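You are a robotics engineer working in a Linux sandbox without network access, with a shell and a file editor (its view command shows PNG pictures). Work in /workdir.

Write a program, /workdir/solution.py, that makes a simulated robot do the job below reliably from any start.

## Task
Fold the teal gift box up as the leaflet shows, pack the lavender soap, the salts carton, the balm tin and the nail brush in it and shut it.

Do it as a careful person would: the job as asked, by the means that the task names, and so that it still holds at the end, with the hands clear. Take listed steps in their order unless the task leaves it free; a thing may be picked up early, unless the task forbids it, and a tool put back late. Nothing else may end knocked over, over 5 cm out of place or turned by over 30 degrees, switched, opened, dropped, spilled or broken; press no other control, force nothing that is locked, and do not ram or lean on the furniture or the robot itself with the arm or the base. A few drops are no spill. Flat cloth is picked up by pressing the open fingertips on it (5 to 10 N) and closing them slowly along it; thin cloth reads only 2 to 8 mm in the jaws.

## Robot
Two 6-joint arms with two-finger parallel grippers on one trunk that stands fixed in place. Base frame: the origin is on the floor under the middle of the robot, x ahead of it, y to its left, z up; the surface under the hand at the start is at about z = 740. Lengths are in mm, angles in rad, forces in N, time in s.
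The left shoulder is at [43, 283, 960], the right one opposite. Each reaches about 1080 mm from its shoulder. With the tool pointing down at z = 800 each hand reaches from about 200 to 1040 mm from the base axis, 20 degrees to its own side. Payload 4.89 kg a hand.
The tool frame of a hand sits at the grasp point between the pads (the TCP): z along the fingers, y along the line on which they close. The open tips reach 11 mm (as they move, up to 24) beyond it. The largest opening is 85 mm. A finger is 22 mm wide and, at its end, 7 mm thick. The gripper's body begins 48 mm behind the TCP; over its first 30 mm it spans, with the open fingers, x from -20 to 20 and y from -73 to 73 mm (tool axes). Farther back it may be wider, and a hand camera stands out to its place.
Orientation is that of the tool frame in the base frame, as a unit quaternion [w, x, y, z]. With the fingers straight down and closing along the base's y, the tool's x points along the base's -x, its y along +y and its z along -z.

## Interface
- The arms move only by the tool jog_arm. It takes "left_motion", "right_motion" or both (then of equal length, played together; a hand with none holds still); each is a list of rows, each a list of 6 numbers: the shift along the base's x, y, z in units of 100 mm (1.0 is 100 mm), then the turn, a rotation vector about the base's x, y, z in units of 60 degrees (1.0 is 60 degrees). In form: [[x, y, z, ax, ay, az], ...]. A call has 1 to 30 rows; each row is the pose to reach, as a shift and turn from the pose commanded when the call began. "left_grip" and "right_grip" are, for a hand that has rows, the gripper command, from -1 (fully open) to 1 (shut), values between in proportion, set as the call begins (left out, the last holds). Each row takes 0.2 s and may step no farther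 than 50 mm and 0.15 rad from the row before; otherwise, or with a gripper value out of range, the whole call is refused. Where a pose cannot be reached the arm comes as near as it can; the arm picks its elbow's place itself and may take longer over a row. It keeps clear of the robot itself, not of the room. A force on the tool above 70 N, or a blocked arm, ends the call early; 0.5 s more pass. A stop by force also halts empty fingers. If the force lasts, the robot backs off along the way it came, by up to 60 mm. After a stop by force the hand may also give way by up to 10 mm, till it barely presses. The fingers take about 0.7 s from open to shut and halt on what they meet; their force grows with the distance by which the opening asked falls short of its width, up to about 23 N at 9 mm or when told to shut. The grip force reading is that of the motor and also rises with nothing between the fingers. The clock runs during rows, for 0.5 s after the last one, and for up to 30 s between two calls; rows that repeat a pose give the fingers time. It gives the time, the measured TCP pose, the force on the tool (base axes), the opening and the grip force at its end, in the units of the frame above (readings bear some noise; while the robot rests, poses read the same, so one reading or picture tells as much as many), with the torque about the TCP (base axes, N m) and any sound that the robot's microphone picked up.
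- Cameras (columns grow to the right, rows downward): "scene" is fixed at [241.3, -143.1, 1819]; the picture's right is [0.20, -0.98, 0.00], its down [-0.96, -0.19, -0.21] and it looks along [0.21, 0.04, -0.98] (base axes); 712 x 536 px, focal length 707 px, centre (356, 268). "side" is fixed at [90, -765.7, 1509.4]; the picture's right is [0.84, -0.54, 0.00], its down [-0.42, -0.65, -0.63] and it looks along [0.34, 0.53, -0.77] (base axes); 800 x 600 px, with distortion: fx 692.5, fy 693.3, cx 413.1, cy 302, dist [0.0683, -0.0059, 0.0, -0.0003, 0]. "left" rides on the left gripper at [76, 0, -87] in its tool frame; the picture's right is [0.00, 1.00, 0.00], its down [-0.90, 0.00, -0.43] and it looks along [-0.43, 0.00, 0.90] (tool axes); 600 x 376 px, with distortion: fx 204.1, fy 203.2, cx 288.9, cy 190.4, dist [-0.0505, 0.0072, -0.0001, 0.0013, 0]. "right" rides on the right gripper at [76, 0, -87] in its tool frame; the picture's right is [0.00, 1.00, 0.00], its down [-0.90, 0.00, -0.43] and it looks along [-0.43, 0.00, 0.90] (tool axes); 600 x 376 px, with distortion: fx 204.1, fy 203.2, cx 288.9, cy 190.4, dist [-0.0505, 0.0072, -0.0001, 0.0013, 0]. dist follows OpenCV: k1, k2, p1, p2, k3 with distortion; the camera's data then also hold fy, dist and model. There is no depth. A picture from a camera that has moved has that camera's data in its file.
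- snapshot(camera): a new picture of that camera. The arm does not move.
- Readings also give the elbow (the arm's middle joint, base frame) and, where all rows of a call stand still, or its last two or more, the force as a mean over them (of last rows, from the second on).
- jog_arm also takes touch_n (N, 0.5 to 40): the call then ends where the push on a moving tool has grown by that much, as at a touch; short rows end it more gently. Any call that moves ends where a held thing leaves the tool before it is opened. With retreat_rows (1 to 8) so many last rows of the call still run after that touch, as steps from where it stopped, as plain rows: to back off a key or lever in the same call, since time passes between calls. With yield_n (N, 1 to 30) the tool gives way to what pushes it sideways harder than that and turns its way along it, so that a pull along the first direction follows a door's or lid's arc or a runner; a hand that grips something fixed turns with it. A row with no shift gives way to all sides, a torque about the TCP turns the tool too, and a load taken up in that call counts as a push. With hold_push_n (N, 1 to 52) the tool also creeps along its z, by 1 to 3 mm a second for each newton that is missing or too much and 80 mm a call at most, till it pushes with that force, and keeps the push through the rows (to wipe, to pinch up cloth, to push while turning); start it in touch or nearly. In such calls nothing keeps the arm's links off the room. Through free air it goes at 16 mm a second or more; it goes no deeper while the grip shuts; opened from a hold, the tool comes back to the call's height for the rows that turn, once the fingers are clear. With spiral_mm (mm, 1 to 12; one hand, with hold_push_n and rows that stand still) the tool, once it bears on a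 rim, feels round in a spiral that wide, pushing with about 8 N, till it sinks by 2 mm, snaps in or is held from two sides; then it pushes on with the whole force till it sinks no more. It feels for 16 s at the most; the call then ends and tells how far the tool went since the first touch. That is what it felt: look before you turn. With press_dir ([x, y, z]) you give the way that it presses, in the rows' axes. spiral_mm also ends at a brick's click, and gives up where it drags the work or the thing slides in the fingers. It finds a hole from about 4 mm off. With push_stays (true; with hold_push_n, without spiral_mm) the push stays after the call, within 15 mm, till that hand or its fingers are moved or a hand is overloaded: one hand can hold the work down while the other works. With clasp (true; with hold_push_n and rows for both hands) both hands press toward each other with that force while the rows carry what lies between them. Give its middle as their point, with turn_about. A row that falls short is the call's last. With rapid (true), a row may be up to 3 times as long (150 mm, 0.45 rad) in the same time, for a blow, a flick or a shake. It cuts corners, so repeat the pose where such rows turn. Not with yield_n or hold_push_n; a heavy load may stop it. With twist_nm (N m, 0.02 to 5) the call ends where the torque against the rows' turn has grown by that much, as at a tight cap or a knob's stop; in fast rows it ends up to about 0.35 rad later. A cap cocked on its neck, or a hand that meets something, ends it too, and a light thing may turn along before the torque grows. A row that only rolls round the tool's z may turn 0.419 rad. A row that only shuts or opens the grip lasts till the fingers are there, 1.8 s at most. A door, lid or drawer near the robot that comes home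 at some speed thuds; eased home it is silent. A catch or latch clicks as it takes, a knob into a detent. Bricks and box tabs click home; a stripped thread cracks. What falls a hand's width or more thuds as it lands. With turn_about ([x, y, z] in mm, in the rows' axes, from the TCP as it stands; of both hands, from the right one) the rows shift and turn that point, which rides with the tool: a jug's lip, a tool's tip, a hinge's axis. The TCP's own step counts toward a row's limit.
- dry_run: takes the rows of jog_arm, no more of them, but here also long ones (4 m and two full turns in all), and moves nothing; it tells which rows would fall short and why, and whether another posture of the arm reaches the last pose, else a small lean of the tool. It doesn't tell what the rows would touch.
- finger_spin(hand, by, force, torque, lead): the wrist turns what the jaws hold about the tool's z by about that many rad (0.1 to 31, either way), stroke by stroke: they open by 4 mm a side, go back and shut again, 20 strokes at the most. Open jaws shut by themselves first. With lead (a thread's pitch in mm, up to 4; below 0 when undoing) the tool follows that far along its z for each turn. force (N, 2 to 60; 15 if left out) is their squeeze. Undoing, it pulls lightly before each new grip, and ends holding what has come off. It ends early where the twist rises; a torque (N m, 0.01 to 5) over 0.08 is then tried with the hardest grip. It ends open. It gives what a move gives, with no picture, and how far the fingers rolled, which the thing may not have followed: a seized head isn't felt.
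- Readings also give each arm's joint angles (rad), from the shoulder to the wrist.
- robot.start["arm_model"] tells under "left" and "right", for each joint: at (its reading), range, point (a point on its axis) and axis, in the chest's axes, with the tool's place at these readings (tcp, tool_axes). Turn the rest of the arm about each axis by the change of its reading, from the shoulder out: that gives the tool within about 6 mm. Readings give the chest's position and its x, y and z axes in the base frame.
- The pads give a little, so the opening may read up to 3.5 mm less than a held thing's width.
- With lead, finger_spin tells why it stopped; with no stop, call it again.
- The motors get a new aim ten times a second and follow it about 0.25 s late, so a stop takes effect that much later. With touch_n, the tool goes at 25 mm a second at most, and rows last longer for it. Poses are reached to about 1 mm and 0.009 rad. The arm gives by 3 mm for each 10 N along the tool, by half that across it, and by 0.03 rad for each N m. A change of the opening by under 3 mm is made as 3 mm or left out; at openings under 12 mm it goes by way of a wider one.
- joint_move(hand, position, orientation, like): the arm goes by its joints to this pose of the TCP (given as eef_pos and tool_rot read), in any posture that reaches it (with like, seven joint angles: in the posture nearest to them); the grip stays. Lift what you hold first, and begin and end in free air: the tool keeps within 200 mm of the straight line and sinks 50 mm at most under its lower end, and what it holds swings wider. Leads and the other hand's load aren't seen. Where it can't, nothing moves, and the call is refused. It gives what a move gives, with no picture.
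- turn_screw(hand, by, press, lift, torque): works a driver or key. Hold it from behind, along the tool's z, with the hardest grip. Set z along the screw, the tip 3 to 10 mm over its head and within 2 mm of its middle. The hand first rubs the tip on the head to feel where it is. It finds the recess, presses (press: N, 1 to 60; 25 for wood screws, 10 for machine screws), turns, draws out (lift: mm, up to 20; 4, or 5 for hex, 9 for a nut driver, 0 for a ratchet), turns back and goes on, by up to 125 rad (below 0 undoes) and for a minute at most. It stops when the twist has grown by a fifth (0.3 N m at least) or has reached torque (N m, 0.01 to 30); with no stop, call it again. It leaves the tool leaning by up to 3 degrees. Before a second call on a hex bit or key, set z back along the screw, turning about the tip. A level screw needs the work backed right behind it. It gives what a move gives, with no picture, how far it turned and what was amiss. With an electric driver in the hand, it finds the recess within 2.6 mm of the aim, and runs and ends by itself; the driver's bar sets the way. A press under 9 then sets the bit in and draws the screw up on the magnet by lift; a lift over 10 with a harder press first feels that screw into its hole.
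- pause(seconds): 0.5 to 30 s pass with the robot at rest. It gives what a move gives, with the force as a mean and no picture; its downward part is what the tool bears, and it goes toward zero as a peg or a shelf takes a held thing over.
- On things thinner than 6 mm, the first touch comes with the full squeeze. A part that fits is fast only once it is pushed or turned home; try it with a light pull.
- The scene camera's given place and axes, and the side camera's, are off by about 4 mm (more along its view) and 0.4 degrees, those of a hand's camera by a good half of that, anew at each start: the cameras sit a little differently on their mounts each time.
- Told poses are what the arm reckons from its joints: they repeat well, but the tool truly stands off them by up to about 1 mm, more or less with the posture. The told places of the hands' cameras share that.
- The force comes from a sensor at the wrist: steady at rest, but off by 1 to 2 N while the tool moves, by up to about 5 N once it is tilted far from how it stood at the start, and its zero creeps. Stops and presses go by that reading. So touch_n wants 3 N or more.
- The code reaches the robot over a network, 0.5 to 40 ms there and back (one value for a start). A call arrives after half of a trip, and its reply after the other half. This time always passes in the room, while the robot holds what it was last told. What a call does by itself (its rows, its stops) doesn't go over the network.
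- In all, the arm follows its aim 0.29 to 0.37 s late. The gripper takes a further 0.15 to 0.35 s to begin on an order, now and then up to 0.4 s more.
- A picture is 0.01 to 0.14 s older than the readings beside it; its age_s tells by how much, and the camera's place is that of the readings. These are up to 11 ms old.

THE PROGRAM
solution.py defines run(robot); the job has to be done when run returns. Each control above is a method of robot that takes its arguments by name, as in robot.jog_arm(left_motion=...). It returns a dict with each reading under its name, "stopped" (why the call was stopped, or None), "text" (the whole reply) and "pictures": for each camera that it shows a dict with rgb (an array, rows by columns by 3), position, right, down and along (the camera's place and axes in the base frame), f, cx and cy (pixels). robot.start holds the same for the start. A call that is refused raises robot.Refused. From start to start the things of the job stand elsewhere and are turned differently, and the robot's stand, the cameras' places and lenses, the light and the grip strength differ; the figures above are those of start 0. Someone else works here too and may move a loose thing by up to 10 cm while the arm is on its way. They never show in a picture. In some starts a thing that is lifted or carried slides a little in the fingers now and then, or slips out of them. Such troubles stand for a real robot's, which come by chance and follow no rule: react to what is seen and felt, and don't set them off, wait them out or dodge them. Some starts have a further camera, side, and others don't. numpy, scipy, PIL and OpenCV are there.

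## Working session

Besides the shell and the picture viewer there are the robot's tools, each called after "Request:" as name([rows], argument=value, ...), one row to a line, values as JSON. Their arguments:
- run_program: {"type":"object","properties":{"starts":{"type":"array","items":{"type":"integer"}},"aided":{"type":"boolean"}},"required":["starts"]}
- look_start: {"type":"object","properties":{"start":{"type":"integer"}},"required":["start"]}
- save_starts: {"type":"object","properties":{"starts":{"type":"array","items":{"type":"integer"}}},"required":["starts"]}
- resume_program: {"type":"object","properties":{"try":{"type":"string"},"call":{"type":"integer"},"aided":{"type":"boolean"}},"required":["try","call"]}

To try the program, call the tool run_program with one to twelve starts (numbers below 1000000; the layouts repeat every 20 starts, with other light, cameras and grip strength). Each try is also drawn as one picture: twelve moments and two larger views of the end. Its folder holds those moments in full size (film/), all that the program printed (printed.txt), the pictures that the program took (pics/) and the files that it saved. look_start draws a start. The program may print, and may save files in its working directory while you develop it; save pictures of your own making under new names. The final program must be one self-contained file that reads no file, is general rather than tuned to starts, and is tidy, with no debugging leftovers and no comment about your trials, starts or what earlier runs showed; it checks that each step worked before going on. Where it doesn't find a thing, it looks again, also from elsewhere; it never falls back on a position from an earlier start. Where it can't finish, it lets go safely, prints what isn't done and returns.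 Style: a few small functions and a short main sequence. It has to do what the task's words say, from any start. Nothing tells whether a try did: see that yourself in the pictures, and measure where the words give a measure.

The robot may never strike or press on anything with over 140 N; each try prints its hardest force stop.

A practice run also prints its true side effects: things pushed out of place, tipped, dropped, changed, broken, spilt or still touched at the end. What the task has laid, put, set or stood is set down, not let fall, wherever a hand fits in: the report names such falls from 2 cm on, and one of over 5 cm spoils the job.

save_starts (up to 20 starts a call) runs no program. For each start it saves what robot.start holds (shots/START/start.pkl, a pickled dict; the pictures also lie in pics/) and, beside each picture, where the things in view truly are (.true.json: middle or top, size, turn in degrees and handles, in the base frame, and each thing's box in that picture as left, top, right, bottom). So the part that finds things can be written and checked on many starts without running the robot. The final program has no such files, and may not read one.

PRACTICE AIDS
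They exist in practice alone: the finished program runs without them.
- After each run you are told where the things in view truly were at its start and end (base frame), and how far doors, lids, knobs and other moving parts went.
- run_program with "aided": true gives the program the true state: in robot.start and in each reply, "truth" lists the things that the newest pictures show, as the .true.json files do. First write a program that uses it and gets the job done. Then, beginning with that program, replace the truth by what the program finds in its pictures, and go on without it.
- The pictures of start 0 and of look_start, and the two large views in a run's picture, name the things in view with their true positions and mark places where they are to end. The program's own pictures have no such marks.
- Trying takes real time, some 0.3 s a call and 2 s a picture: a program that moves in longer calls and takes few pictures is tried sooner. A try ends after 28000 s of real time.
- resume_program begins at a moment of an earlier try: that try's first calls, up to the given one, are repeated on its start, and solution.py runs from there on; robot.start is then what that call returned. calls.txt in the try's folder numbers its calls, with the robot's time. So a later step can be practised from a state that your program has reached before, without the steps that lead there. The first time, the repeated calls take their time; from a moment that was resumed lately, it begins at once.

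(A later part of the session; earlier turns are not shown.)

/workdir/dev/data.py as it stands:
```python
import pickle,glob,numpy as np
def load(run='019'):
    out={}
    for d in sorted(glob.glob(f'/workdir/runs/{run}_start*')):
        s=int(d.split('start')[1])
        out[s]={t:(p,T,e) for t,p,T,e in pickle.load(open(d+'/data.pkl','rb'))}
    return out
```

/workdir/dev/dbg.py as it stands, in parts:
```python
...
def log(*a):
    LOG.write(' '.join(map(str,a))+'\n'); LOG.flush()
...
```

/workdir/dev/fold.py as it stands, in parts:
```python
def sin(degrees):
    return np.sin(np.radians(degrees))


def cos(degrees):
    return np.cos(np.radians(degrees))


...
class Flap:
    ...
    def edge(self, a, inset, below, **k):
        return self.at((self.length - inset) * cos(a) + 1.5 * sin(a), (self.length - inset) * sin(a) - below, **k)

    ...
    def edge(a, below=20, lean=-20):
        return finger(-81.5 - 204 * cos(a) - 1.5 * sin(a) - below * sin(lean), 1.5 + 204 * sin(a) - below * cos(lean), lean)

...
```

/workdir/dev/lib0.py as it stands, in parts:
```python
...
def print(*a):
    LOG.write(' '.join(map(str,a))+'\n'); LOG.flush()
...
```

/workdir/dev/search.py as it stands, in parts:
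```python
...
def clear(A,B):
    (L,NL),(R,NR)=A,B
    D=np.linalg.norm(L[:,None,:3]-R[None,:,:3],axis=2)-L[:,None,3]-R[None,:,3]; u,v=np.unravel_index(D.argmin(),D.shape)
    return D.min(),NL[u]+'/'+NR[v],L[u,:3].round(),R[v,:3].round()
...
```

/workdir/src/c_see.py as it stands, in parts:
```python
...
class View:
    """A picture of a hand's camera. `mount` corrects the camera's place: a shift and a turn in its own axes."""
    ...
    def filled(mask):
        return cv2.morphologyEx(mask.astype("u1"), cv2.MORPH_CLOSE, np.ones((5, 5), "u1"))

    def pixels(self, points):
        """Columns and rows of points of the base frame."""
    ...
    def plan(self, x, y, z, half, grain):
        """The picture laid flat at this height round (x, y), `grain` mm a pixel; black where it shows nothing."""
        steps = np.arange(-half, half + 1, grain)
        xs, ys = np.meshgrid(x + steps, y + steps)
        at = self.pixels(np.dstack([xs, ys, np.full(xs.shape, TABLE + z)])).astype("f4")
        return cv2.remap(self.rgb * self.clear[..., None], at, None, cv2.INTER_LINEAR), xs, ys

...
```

```bash
cd /workdir && cat > dev/t5.py <<'EOF'
from t1 import *
D=load(); F=pickle.load(open('/tmp/fits.pkl','rb'))
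rows=[]
for n in ('lavender soap','salts carton','balm tin'):
  R=[[],[],[]]
  for (s,d),(b,m) in zip(D.items(),F):
    t=d[n][1][n]; v=View(d[n][0],m); v.clear[:]=1; im,xs,ys=v.plan(*t['centre'][:2],12,60,.7)
    h,sa,va=cv2.split(cv2.cvtColor(im,cv2.COLOR_RGB2HSV))
    R[0].append(np.clip(im,0,255)[:,:,::-1].astype('u1'))
    hh=(h-(35 if 'salts' in n else 275 if 'soap' in n else 340)+180)%360-180
    R[1].append(cv2.applyColorMap(np.clip(128+hh*(6 if 'salts' in n else 3),0,255).astype('u1'),cv2.COLORMAP_JET)); R[2].append(cv2.applyColorMap((sa*255).astype('u1'),cv2.COLORMAP_JET))
    if s==20: print(n)
    print(np.median(v.rgb.reshape(-1,3),0), (v.rgb.sum((0,1))/v.picture['rgb'].sum((0,1))))
  rows+=[np.hstack(r) for r in R]
cv2.imwrite('/workdir/v/m.png',np.vstack(rows))
EOF
cd dev && python3 t5.py
```

```text
lavender soap
[170.37 137.74 107.25] [0.96 0.94 0.95]
[165.08 136.61 110.36] [0.93 0.89 0.82]
[159.15 136.09 112.  ] [1.1  0.99 0.93]
[153.5  133.58 106.81] [1.1  1.09 1.04]
[171.53 143.23 110.19] [1.06 0.97 0.9 ]
[57.14 59.62 49.88] [0.95 0.96 0.94]
[129.52 117.98  96.76] [0.95 0.84 0.76]
[165.68 135.52 105.12] [1.02 1.03 0.98]
[96.76 81.43 69.74] [1.04 1.07 1.06]
[174.43 143.3  106.52] [0.93 0.84 0.78]
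salts carton
[175.   144.08 107.  ] [1.   0.99 1.  ]
[176.19 145.43 107.79] [0.95 0.91 0.84]
[119.66 118.37 104.48] [1.01 0.9  0.84]
[ 71.38 108.45 100.41] [1.03 1.01 0.97]
[170.47 139.29 102.82] [1.06 0.97 0.92]
[167.4  136.61 101.74] [0.9  0.89 0.86]
[164.04 134.38 111.3 ] [0.89 0.78 0.7 ]
[175.14 143.09 108.17] [0.97 0.99 0.96]
[153.68 127.5  107.89] [1.05 1.07 1.03]
[161.74 132.45 104.28] [0.87 0.8  0.77]
balm tin
[131.75 122.73 104.77] [0.93 0.91 0.9 ]
[163.8  134.57 107.3 ] [0.9  0.86 0.78]
[ 72.44 113.96 101.42] [1.1  0.97 0.88]
[164.82 134.38 104.28] [1.08 1.04 0.97]
[ 84.77 112.97  97.12] [1.05 0.95 0.88]
[165.36 138.2  103.38] [0.86 0.84 0.78]
[174.73 144.59 109.28] [0.88 0.77 0.68]
[166.52 134.52 106.54] [0.96 0.97 0.91]
[129.56 118.58 105.06] [0.99 1.01 0.99]
[148.06 122.49 102.87] [0.97 0.89 0.83]
```

View /workdir/v/m.png

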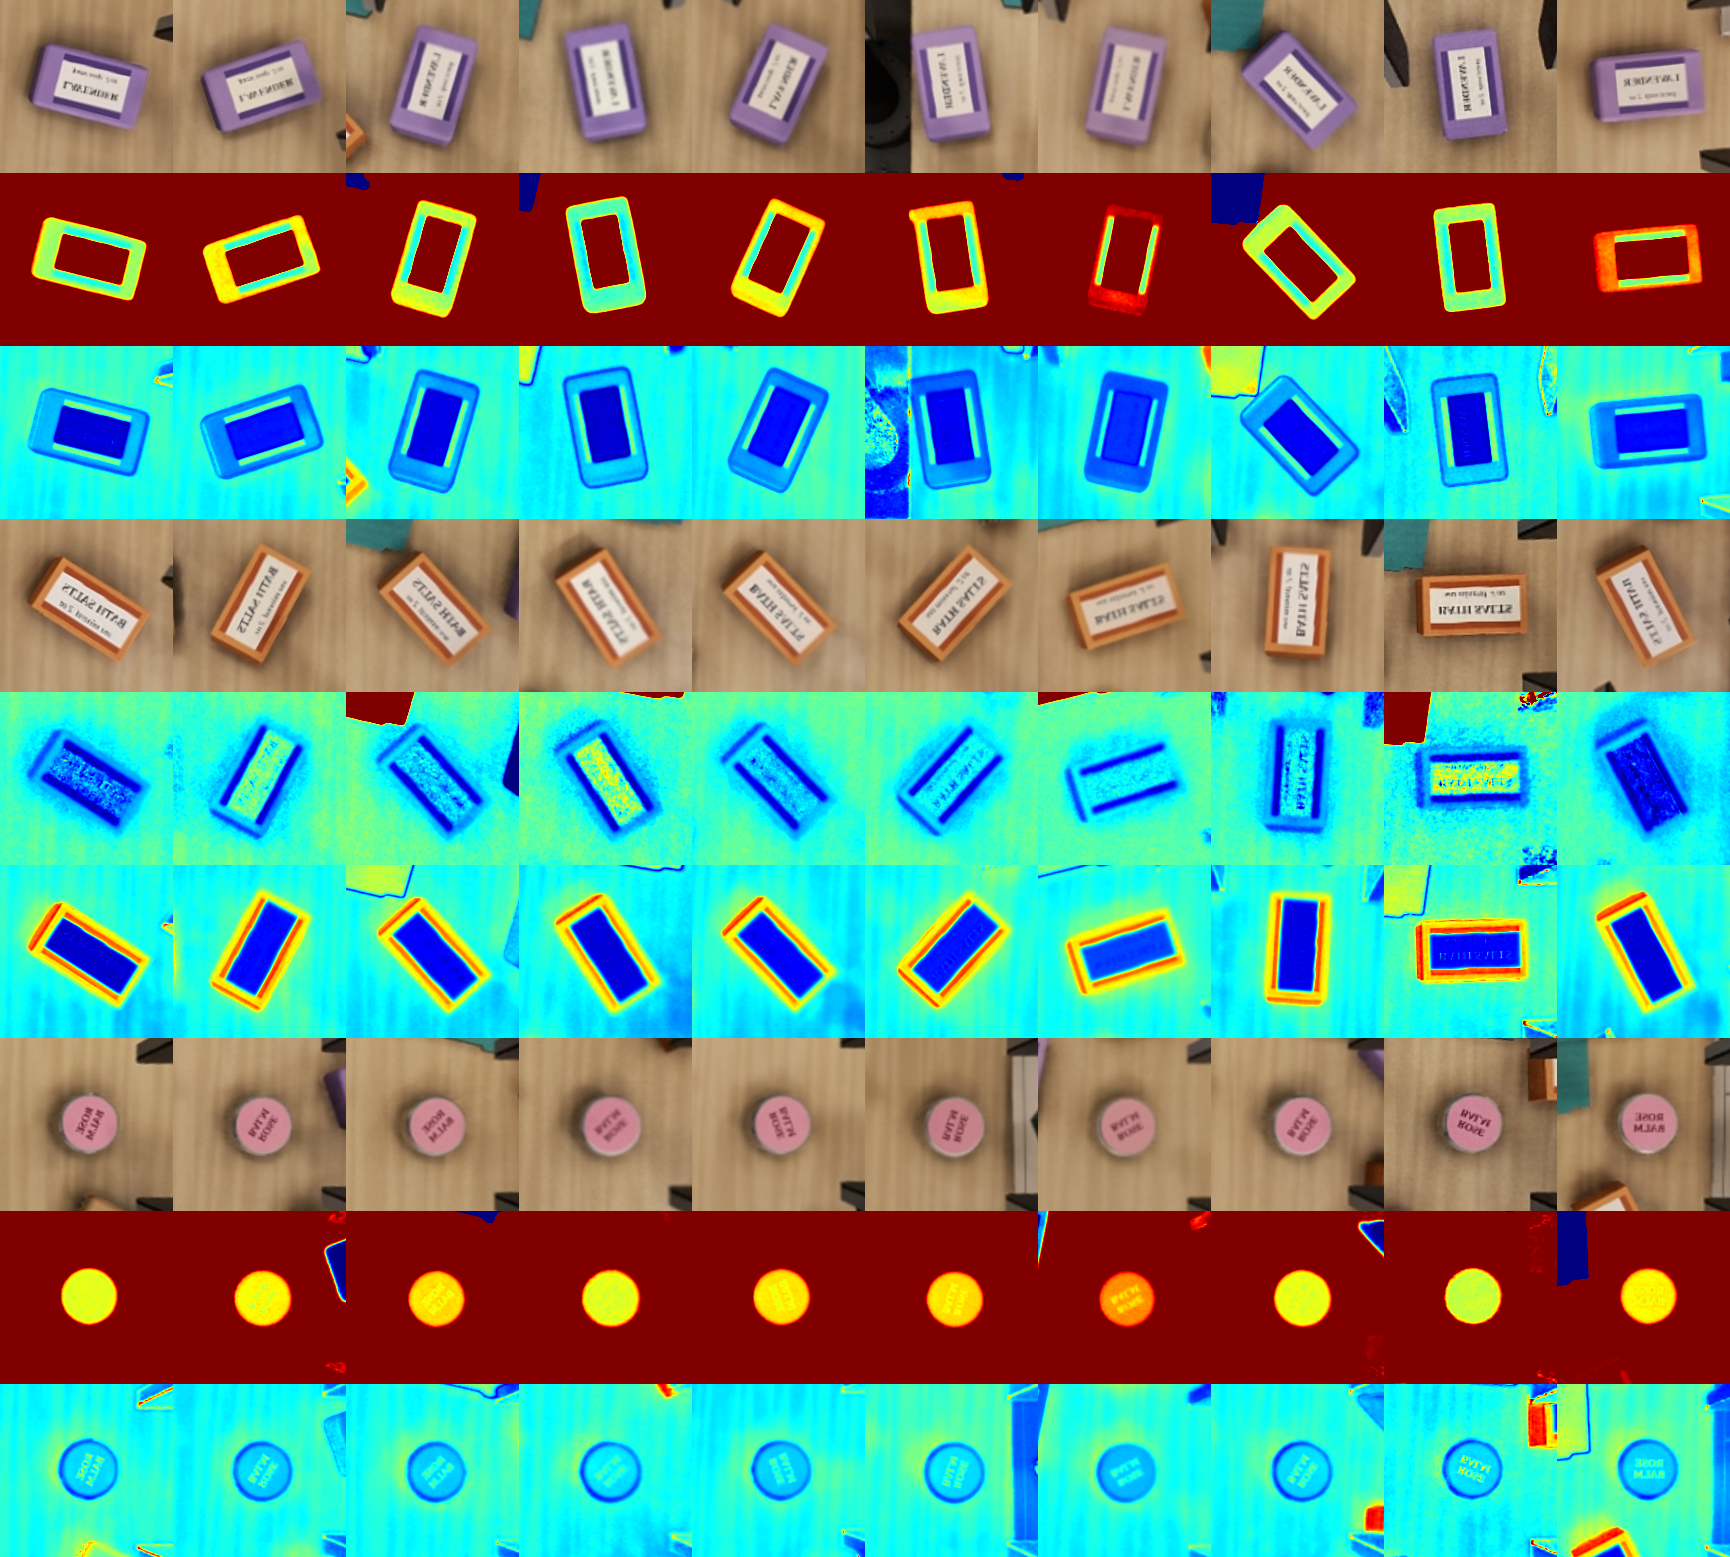

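```bash
cd /workdir && cat > src/d_things.py <<'EOF'


def colours(rgb):
    """Where a balanced picture has the colour of each thing. The brush has the table's."""
    hue, saturation, value = cv2.split(cv2.cvtColor(rgb, cv2.COLOR_RGB2HSV))
    return {"soap": (abs(hue - 288) < 43) & (saturation > 0.1) & (value > 40),
            "salts carton": (hue < 35) & (saturation > 0.51) & (saturation * value > 75),
            "balm tin": ((hue > 328) | (hue < 14)) & (abs(saturation - 0.34) < 0.22) & (value > 90),
            "nail brush": (abs(hue - 34) < 10) & (abs(saturation - 0.42) < 0.2) & (value > 30)}


def by_colour(view, name, x, y, half):
    """The middle and heading of a patch of the thing's colour and size near (x, y), or None."""
    length, width, height = THINGS[name][:3]
    rgb, xs, ys = view.plan(x, y, 0.8 * height, half + 45, 1)
    mask = cv2.morphologyEx(colours(rgb)[name].astype("u1"), cv2.MORPH_OPEN, np.ones((3, 3), "u1"))
    found = []
    for contour in cv2.findContours(View.filled(mask), cv2.RETR_EXTERNAL, cv2.CHAIN_APPROX_NONE)[0]:
        (u, v), sides, heading = cv2.minAreaRect(contour)
        miss = max(abs(max(sides) - length - 1), abs(min(sides) - width - 1))
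        if miss < 10 and cv2.contourArea(cv2.convexHull(contour)) > 0.72 * sides[0] * sides[1]:
            found.append((miss, xs[0, 0] + u, ys[0, 0] + v, heading + 90 * (sides[0] < sides[1])))
    return min(found)[1:] if found else None


def by_shadow(view, name, x, y, half):
    """The middle and heading of a wooden thing near (x, y), told from the table by the shadow all round it."""
    length, width, height = THINGS[name][:3]
    grain = 1 if half < 80 else 2
    rgb, xs, ys = view.plan(x, y, height, half + 45, grain)
    wood = np.float32(colours(rgb)[name])
    light = np.log(rgb.sum(2) + 20) * wood
    across, down = np.meshgrid(*[np.arange(-46, 47, grain)] * 2)

    def mean(layer, patch):
        return cv2.filter2D(layer, -1, np.float32(patch / patch.sum()))

    def shadow(off, side):
        inner, outer = (side * np.clip((3 - abs(off - middle)) / grain + 0.5, 0, 1) for middle in (-3, 3))
        within, beyond = mean(wood, inner) + 1e-4, mean(wood, outer) + 1e-4
        return within * np.minimum(2 * beyond, 1) * np.tanh((mean(light, inner) / within - mean(light, outer) / beyond) / 0.2)

    best = (0,)
    for heading in range(0, 180, 3 * grain):
        u, v = across * cos(heading) + down * sin(heading), down * cos(heading) - across * sin(heading)
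        sides = [shadow(s * a - size / 2, abs(b) < 0.42 * other)
                 for s in (-1, 1) for a, size, b, other in ((u, length, v, width), (v, width, u, length))]
        score = np.mean(np.sort(sides, 0)[:3], 0) * (np.maximum(abs(xs - x), abs(ys - y)) < half)
        at = score.argmax()
        best = max(best, (score.flat[at], xs.flat[at], ys.flat[at], heading))
    return best
    return best[1:] if best[0] > 0.4 else None


def table_edge(view):
    """The x of the table's near edge."""
    rgb, xs, _ = view.plan(*view.eye[:2], 0, 200, 1)
    wood = colours(rgb)["nail brush"] & (rgb[..., 0] > 95)
    share = wood.sum(0) / ((rgb.any(2) & ~(rgb[..., 0] < 0.8 * rgb[..., 1])).sum(0) + 20)
    return xs[0, np.argmax(share > 0.4)]
EOF
cat > dev/t4.py <<'EOF'
from t1 import *
THINGS={"soap":(72,44,21),"salts carton":(70,40,20),"balm tin":(38,38,19),"nail brush":(70,30,21)}
exec(open('/workdir/src/d_things.py').read())
D=load(); F=pickle.load(open('/tmp/fits.pkl','rb'))
np.set_printoptions(precision=1)
for (s,d),(b,m) in zip(D.items(),F):
    e=d['a'][2]; print(s,'edge',e,round(table_edge(View(d['survey'][0],m))),end=' '); t0=time.time()
    for n in THINGS:
        tn='lavender soap' if n=='soap' else n; t=d[tn][1][tn]; o=f' {n[:5]}'
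        def err(r): return ' -' if r is None else (' %.2f'%r[0] if len(r)>3 else ' ')+'(%.0f,%.0f,%.0f)'%(r[-3]-t['centre'][0],r[-2]-t['centre'][1],0 if 'tin' in n else (r[-1]-t['yaw']+90)%180-90)
        f=by_shadow if 'brush' in n else by_colour
        v=View(d[tn][0],m); v.clear[:]=1; o+=err(f(v,n,*t['centre'][:2],40))
        for k in ('survey','items'):
            v=View(d[k][0],m); o+=err(f(v,n,e+190,200,200))
            if 'brush' in n:
                c=np.zeros(v.clear.shape,'u1')
                for nn in ('lavender soap','salts carton','balm tin','nail brush'): cv2.circle(c,tuple(np.int32(v.pixels(np.array(d[nn][1][nn]['centre'])))),42,1,-1)
                v.rgb[c>0]=0; o+=' else %.2f'%f(v,n,e+190,200,200)[0]
        print(o,end='\n     ' if 'tin' in n else '')
    print(' t',round(time.time()-t0))
EOF
cd dev; python3 t4.py
```

```text
20 edge 305 309  soap (-0,-1,0) - (-1,3,0) salts (1,2,0) (1,4,0) (-0,1,0) balm  (1,-0,0) (-1,1,0) (0,-2,0)
      nail  0.77(-1,1,1) 0.77(-2,0,4) else 0.55 0.82(0,2,-2) else 0.39 t 21
21 edge 205 214  soap (-0,1,1) (-2,-1,-0) (-1,1,1) salts (0,0,1) (-1,3,-1) (0,2,-1) balm  (2,1,0) (-1,2,0) (0,1,0)
      nail  0.67(1,2,2) 0.49(0,-4,-1) else 0.39 0.59(0,-2,-1) else 0.59 t 17
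22 edge 355 359  soap (1,2,0) (-3,-1,-0) (-2,1,1) salts (0,2,-0) (1,2,-0) (0,1,-0) balm  (2,1,0) (1,2,0) (-1,2,0)
      nail  0.70(-1,1,0) 0.41(56,-214,-33) else 0.55 0.41(46,-206,21) else 0.29 t 15
25 edge 355 360  soap (1,-1,0) - (0,2,1) salts (1,1,0) (3,-1,-0) (2,-1,-0) balm  (2,1,0) (2,1,0) (0,0,0)
      nail  0.77(2,1,-1) 0.39(11,-65,80) else 0.52 0.61(1,1,2) else 0.39 t 13
27 edge 255 260  soap (-1,1,-0) (-3,-2,1) (-3,1,0) salts (-0,0,-1) (-1,0,-1) (-1,1,-0) balm  (1,-0,0) (-1,1,0) (-2,0,0)
      nail  0.65(0,0,-2) 0.47(-42,-46,-35) else 0.49 0.45(2,-2,1) else 0.26 t 14
29 edge 255 259  soap (-0,1,-1) (-2,-1,-0) - salts (1,-0,0) (-2,-0,-1) (-0,1,0) balm  (1,2,0) (0,6,0) -
      nail  0.71(0,3,1) 0.74(-4,0,4) else 0.56 0.86(0,0,4) else 0.37 t 13
31 edge 255 260  soap (1,2,-0) (-1,-0,-0) (0,2,0) salts (-0,2,-0) (-1,2,0) (-1,2,-0) balm  (0,2,0) (0,2,0) (-0,1,0)
      nail  0.60(-2,1,0) 0.70(-1,1,0) else 0.53 0.43(1,5,0) else 0.45 t 13
33 edge 205 217  soap (-0,0,0) (-1,-1,-1) (-1,0,0) salts (0,-1,-0) (0,4,-1) (1,2,0) balm  (3,1,0) (1,4,0) (0,2,0)
      nail  0.58(0,0,0) 0.43(1,-2,-3) else 0.34 0.45(1,0,-3) else 0.28 t 16
36 edge 255 260  soap (-0,-1,0) (-0,-3,-0) (1,-1,0) salts (1,-0,-0) (-0,1,-0) (0,-1,-0) balm  (1,-1,0) (0,1,0) (-0,-0,0)
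      nail  0.58(1,-2,1) 0.73(2,-1,1) else 0.48 0.39(90,-3,79) else 0.39 t 14
38 edge 355 361  soap (1,-0,-0) (-2,-3,0) (-0,-1,-0) salts (1,0,1) - (0,-0,4) balm  (2,-0,0) - (2,-2,0)
      nail  0.41(37,39,82) 0.45(0,-2,-5) else 0.33 0.80(2,0,1) else 0.28 t 13
```

```bash
cd /workdir && cat > dev/t6.py <<'EOF'
from t1 import *
THINGS={"soap":(72,44,21),"salts carton":(70,40,20),"balm tin":(38,38,19),"nail brush":(70,30,21)}
exec(open('/workdir/src/d_things.py').read())
D=load(); F=pickle.load(open('/tmp/fits.pkl','rb')); n='nail brush'
rows=[[],[],[],[]]
def tile(v,r):
    im,xs,ys=v.plan(r[1],r[2],21,70,.8); im=np.clip(im[:,:,::-1],0,255).astype('u1').copy()
    cv2.polylines(im,[np.int32(cv2.boxPoints(((88,88),(70/.8,30/.8),r[3])))],True,(0,0,255),1); cv2.putText(im,'%.2f'%r[0],(2,14),0,.5,(0,255,0),1); return im
for (s,d),(b,m) in zip(D.items(),F):
    e=d['a'][2]; t=d[n][1][n]
    v=View(d[n][0],m); v.clear[:]=1; rows[0].append(tile(v,by_shadow(v,n,*t['centre'][:2],40)))
    v=View(d['items'][0],m); rows[1].append(tile(v,by_shadow(v,n,*t['centre'][:2],81)))
    for i,k in enumerate(('survey','items')):
        v=View(d[k][0],m); c=np.zeros(v.clear.shape,'u1')
        for nn in ('lavender soap','salts carton','balm tin','nail brush'): cv2.circle(c,tuple(np.int32(v.pixels(np.array(d[nn][1][nn]['centre'])))),42,1,-1)
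        v.clear[c>0]=0; rows[2+i].append(tile(v,by_shadow(v,n,e+190,200,200)))
cv2.imwrite('/workdir/v/m.png',np.vstack([np.hstack(r) for r in rows]))
EOF
cd dev; python3 t6.py
```

```text
(no output)
```

View /workdir/v/m.png

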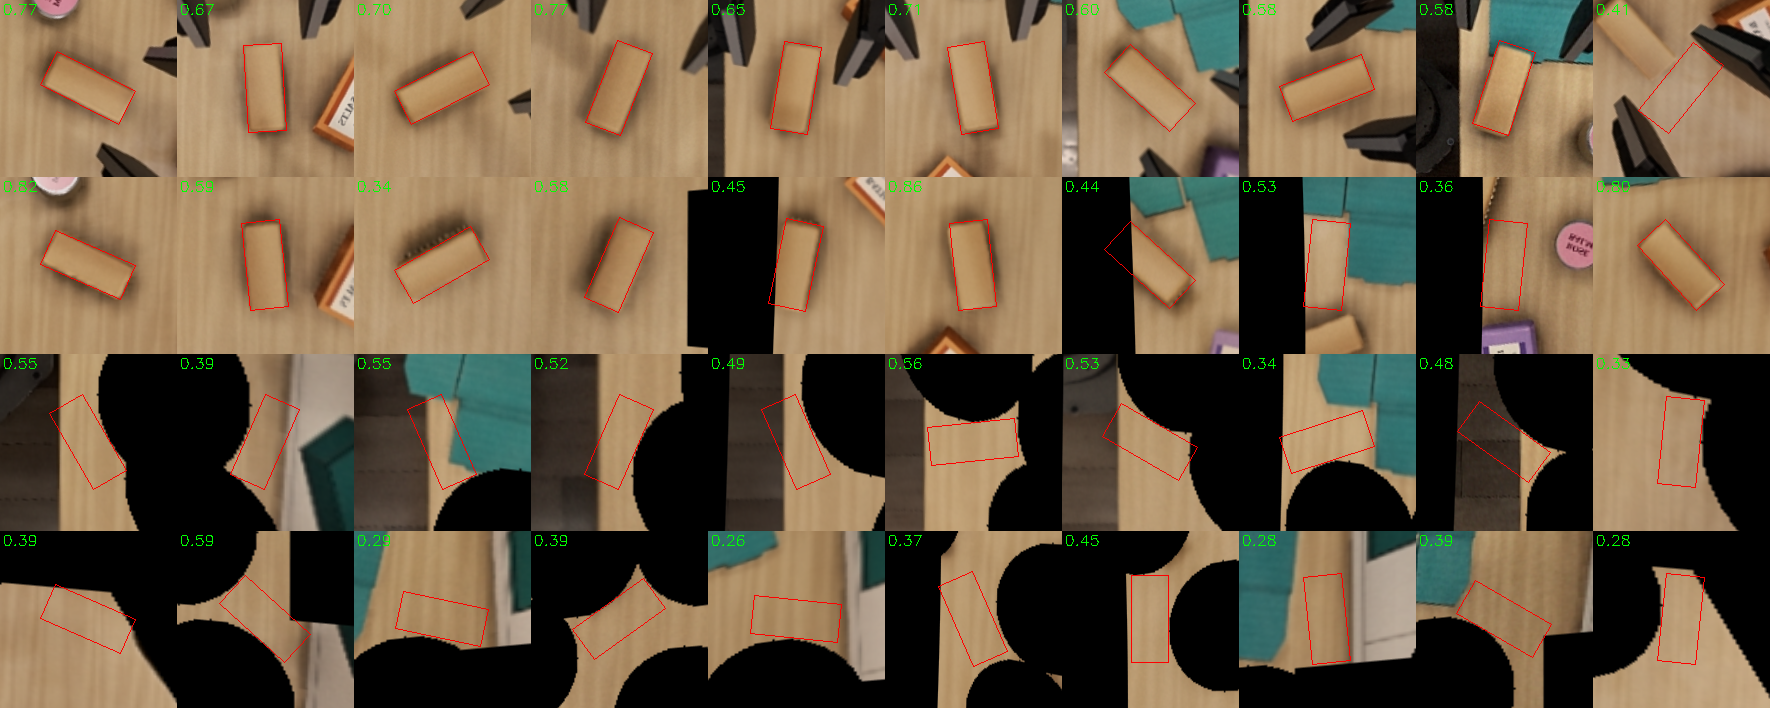

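```bash
cd /workdir && python3 - <<'EOF'
s=open('src/d_things.py').read()
a=s.index('def by_shadow'); b=s.index('def table_edge')
s=s[:a]+'''def by_shadow(view, name, x, y, half):
    """The middle and heading of a wooden thing near (x, y), told from the table by the shadow round its rim."""
    length, width, height = THINGS[name][:3]
    rgb, xs, ys = view.plan(x, y, height, half + 45, 1)
    wood = cv2.erode(np.float32(colours(rgb)[name]), np.ones((7, 7)))
    red, _, blue = cv2.split(cv2.GaussianBlur(np.log(rgb + 8), (0, 0), 1.3))
    slopes = [np.gradient(shade) for shade in (red / 0.03, (red - blue) / 0.025)]
    across, down = np.mgrid[-45:46, -45:46][::-1]

    def side(heading, off, size):
        """How much of a rim that faces this way falls off in light or in colour."""
        c, s = cos(heading), sin(heading)
        fall = np.tanh(sum(np.maximum(-c * dx - s * dy, 0) for dy, dx in slopes) ** 2) * wood
        line = np.exp(-(across * c + down * s - off) ** 2 / 3) * (abs(down * c - across * s) < 0.45 * size)
        return cv2.filter2D(np.float32(fall), -1, np.float32(line / line.sum()))

    best = (0,)
    for heading in range(0, 180, 3):
        sides = [side(heading + 90 * i, (length, width)[i % 2] / 2, (width, length)[i % 2]) for i in range(4)]
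        score = np.prod(np.add(sides, 0.15), 0) ** 0.25 * (np.maximum(abs(xs - x), abs(ys - y)) < half) - 0.15
        at = score.argmax()
        best = max(best, (score.flat[at], xs.flat[at], ys.flat[at], heading))
    return best
    return best[1:] if best[0] > 0.4 else None


'''+s[b:]
s=s.replace('''(abs(hue - 34) < 10) & (abs(saturation - 0.42) < 0.2) & (value > 30)}''','''(abs(hue - 33) < 11) & (abs(saturation - 0.42) < 0.24) & (saturation * value > 24)}''')
open('src/d_things.py','w').write(s)
EOF
cd dev; time python3 t6.py
```

```text
real	1m55.537s
user	1m55.237s
sys	0m0.592s
```

View /workdir/v/m.png

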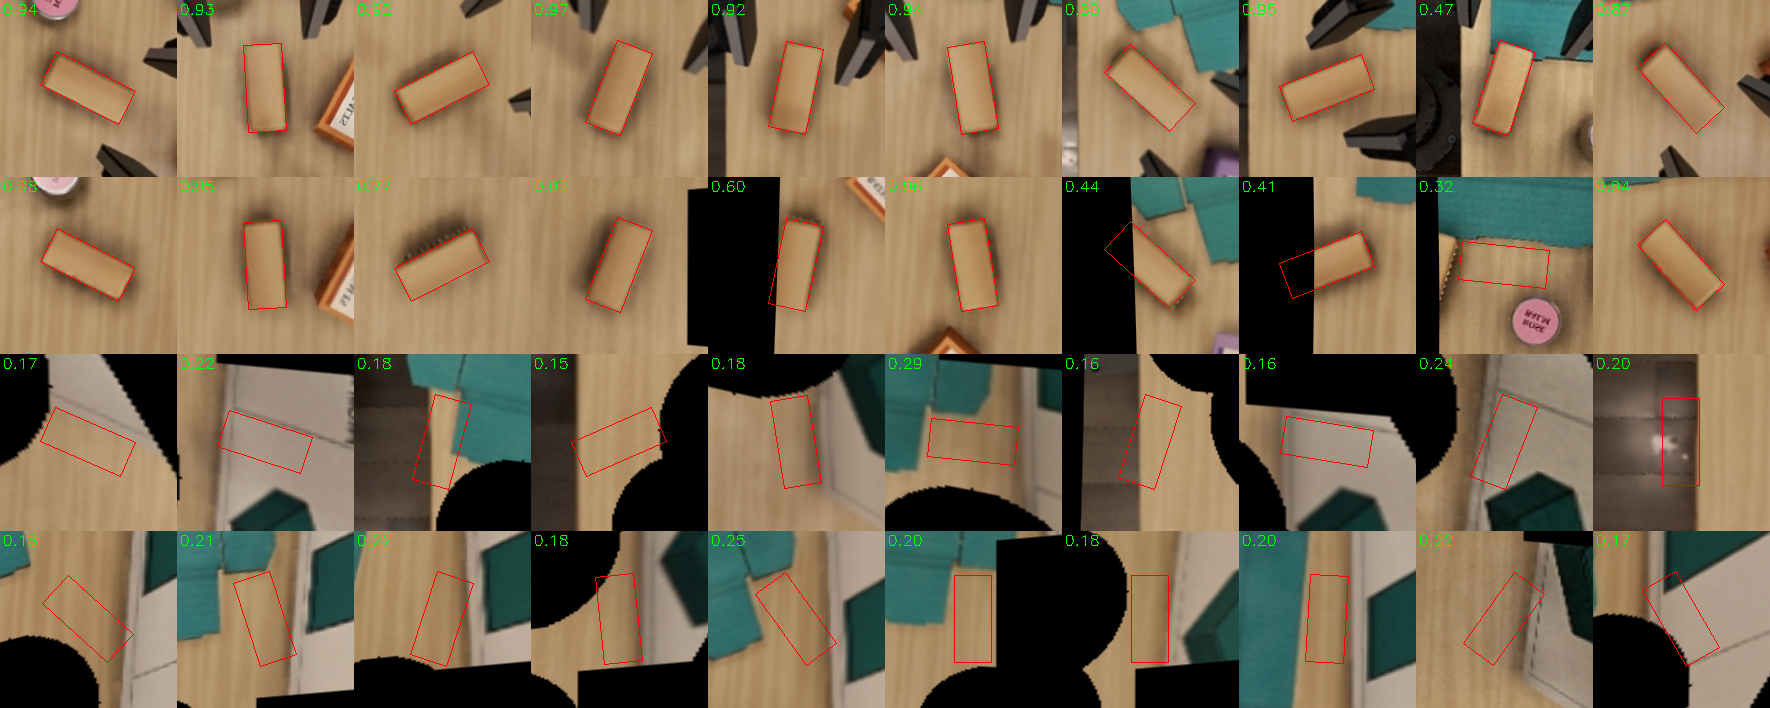

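```bash
cd /workdir
for s in 0 17; do cat runs/018_start$s/log.txt | sed 's/ t=[0-9.]*//; s/  */ /g' | grep -E "^\[(grip|over|wing|back90|took|set|pinched|push|tuck|lid|freed|dwelt|bw)" | grep -E " w[0-9]|push" | cut -c1-150; echo; done; grep -h "passed its limit\|left the tool" runs/018_start*/log.txt | cut -c1-420 | head -8
```

```text
[grip] #43 r:82,-118,36 F1,1,0 w3 lbe=0 ls=91
[over] #46 r:64,-42,36 F0,0,0 w3 lbe=154
[grip] #54 l:82,119,35 F0,-2,0 w3 lfe=0
[over] #57 l:64,43,36 F0,-2,0 w3 lfe=154 bw=-2
[grip] #65 l:-82,119,35 F-1,0,0 w3 rfe=0
[over] #68 l:-64,41,36 F2,-4,2 w3 rfe=154
[grip] #72 l:-82,-119,35 F0,2,0 w3 rbe=-0
[over] #75 l:-64,-43,36 F0,2,0 w3 rbe=154 bw=0
[over] #98 l:0,72,56 F1,0,4 w56 top=77 iw=12 fw=90
[pinched] #104 l:-0,75,14 F-3,-8,6 w20 iw=78 fw=89 top=86
[pinched] #106 l:0,81,11 F-1,-1,3 w9 box(-0,2,0) iw=109 top=71
[push53] #110 l:0,77,54 F0,0,4 box(-0,2,0) top=80 iw=99
[push50] #111 l:0,77,54 F-1,1,10 box(-0,2,0)
[wing] #174 r:76,-222,22 F3,-1,-2 w3 llw=95
[back90] #177 r:75,-62,143 F1,-4,2 w5 l:-33,25,6 F-2,-1,26
[took lavender soap] #186 l:90,199,7 F0,0,1 w44
[set] #188 l:28,16,11 F-1,0,0 w44
[took salts carton] #192 l:83,351,8 F0,-1,0 w40
[set] #194 l:-35,22,11 F0,0,0 w40
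[took balm tin] #198 l:-63,194,8 F-1,0,0 w41
[set] #200 l:30,-44,11 F0,-1,1 w41
[took nail brush] #204 l:-40,271,7 F-1,-1,0 w30
[set] #206 l:-33,-35,11 F0,0,1 w30
[bw70] #213 r:22,-119,188 F0,1,-2 w56 l:-38,83,57 F-2,2,15 lid=3
[bw90] #214 r:22,-57,196 F0,1,-2 w56 l:-38,84,57 F-2,2,15 lid=6
[lid30] #215 r:22,7,177 F1,1,-1 w57 l:-38,84,57 F-2,2,15 lid=29
[lid45] #216 r:22,35,156 F0,1,0 w56 l:-38,84,57 F-2,2,15 lid=44
[lid60] #217 r:22,57,122 F0,1,0 w57 l:-38,84,57 F-2,2,15 lid=59
[tuck112] #218 r:22,43,115 F0,1,0 w56 l:-38,84,57 F-2,2,14
[tuck106] #219 r:22,38,112 F0,2,0 w57 l:-38,84,57 F-2,2,15
[tuck100] #220 r:22,32,108 F0,2,0 w57 l:-38,84,57 F-2,2,15 flap=90 lid=64
[lid69] #221 r:22,39,90 F1,1,1 w57 l:-38,84,57 F-2,2,15 flap=93 lid=71
[lid73] #222 r:22,41,81 F0,1,1 w57 l:-38,84,57 F-2,2,15 lid=75
[lid77] #223 r:22,43,73 F0,1,1 w57 l:-38,84,57 F-1,2,14 flap=94 lid=79
[freed] #224 r:22,62,92 F0,1,-1 w56 l:-38,84,57 F-1,3,15 flap=97 lid=77
[lid84] #225 r:22,65,78 F1,1,0 w56 l:-38,84,57 F-2,2,14 flap=95 lid=84
[lid90] #226 r:22,66,65 F0,1,0 w56 l:-38,84,57 F-1,2,14 flap=91 lid=90
[lid92.5] #227 r:22,66,60 F1,2,1 w56 l:-38,84,57 F-2,2,14 flap=88 lid=92
[dwelt] #228 r:22,66,60 F1,2,1 w56 l:-38,84,57 F-1,2,14

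[grip] #43 r:81,-118,36 F0,0,0 w3 lbe=0 ls=91
[over] #46 r:64,-42,36 F-1,2,0 w3 lbe=154 ls=89
[grip] #54 l:82,119,36 F-1,0,0 w3 lfe=-0
[over] #57 l:64,42,36 F-3,-3,1 w3 lfe=154 bw=-2
[grip] #69 l:-82,119,36 F0,2,0 w3 rfe=-1
[over] #72 l:-64,42,36 F1,-3,0 w3 rfe=154
[grip] #76 l:-82,-118,36 F-2,-1,0 w3 rbe=1
[over] #79 l:-64,-42,36 F0,1,0 w3 rbe=154
[over] #100 l:-0,72,55 F-2,1,4 w56 top=77 fw=90
[pinched] #106 l:-0,76,13 F0,-4,7 w17 iw=92 fw=89 top=77
[pinched] #108 l:-0,80,11 F1,-5,1 w9 iw=109 top=71
[push53] #112 l:-0,77,54 F0,1,4 top=81 iw=98
[push50] #113 l:-0,77,54 F-1,2,11
[wing] #181 r:74,-222,21 F-2,-2,0 w3
[back90] #184 r:75,-63,142 F2,-1,3 w5 l:-34,25,6 F-1,1,24
[took lavender soap] #193 l:-41,187,8 F0,0,-1 w44
[set] #196 l:28,16,10 F0,1,0 w37
[took salts carton] #200 l:66,230,7 F0,0,0 w40
[set] #202 l:-35,22,11 F0,0,0 w40
[took balm tin] #206 l:9,308,8 F0,0,4 w39
[set] #208 l:30,-45,10 F0,0,0 w36
[took nail brush] #212 l:-94,311,7 F0,1,0 w30
[set] #214 l:-33,-35,11 F0,0,1 w30
[bw70] #222 r:22,-120,187 F0,-1,-1 w56 l:-38,83,57 F-1,0,15 lid=3
[bw90] #223 r:21,-57,195 F0,-1,0 w56 l:-38,83,56 F-1,0,15 lid=6
[lid30] #224 r:22,7,177 F0,-2,0 w57 l:-38,83,56 F-1,0,16 lid=28
[lid45] #225 r:22,35,156 F0,-2,0 w56 l:-38,83,56 F-1,0,16 lid=44
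[lid60] #226 r:22,56,122 F0,0,0 w56 l:-38,83,56 F-1,0,15 lid=58
[tuck112] #227 r:22,42,114 F0,0,0 w56 l:-38,83,56 F-1,0,16
[tuck106] #228 r:22,38,111 F0,1,2 w57 l:-38,83,56 F-1,0,15 flap=83
[tuck100] #229 r:22,32,109 F0,1,1 w57 l:-38,83,56 F0,0,15 flap=86 lid=66
[lid69] #230 r:22,39,90 F1,1,0 w57 l:-38,83,56 F-1,0,15 flap=90 lid=73
[lid73] #231 r:22,41,81 F0,1,1 w57 l:-38,83,56 F-1,0,15 lid=77
[lid77] #232 r:22,42,75 F-2,0,8 w58 l:-38,83,56 F-1,0,15 flap=91
[freed] #235 r:24,61,94 F3,-4,5 w57 l:-38,85,54 F0,8,12 box(7,5,5) flap=96 lid=73
[lid84] #237 r:22,62,94 F2,-1,3 w57 l:-38,84,50 F0,1,2 box(9,4,9) top=86 iw=93
[dwelt] #238 r:22,62,94 F1,-1,3 w57 l:-38,84,50 F0,1,1 box(9,3,9)

   #162 ['stopped in row 5 (right hand): the force on the tool passed its limit at 70 N (the readings are from after the stop); the commanded pose is now the measured one'] [-0.1, -0.2, 2.3] [0.0, 0.6, 3.3]
TROUBLE far_flaps the arm was stopped: stopped in row 5 (right hand): the force on the tool passed its limit at 70 N (the readings are from after the stop); the commanded pose is now the measured one
   #93 ['stopped in row 3 (right hand): the force on the tool passed its limit at 70 N (the readings are from after the stop); the commanded pose is now the measured one'] [-0.4, 0.1, 0.3] [0.8, -2.1, 1.6]
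TROUBLE front the arm was stopped: stopped in row 3 (right hand): the force on the tool passed its limit at 70 N (the readings are from after the stop); the commanded pose is now the measured one
   #122 ['stopped in row 4 (right hand): the force on the tool passed its limit at 70 N (the readings are from after the stop); the commanded pose is now the measured one'] [0.1, 0.9, 1.7] [0.5, -1.1, 0.9]
TROUBLE front the arm was stopped: stopped in row 4 (right hand): the force on the tool passed its limit at 70 N (the readings are from after the stop); the commanded pose is now the measured one
   #194 ['stopped in row 6 (left hand): the held thing left the tool; the commanded pose is now the measured one'] [-0.1, 1.3, -0.3] [0.3, -0.3, -0.5]
   #233 ['stopped in row 1 (right hand): the held thing left the tool; the commanded pose is now the measured one'] [-0.7, 2.0, 1.7] [0.3, -0.4, 1.3]
```

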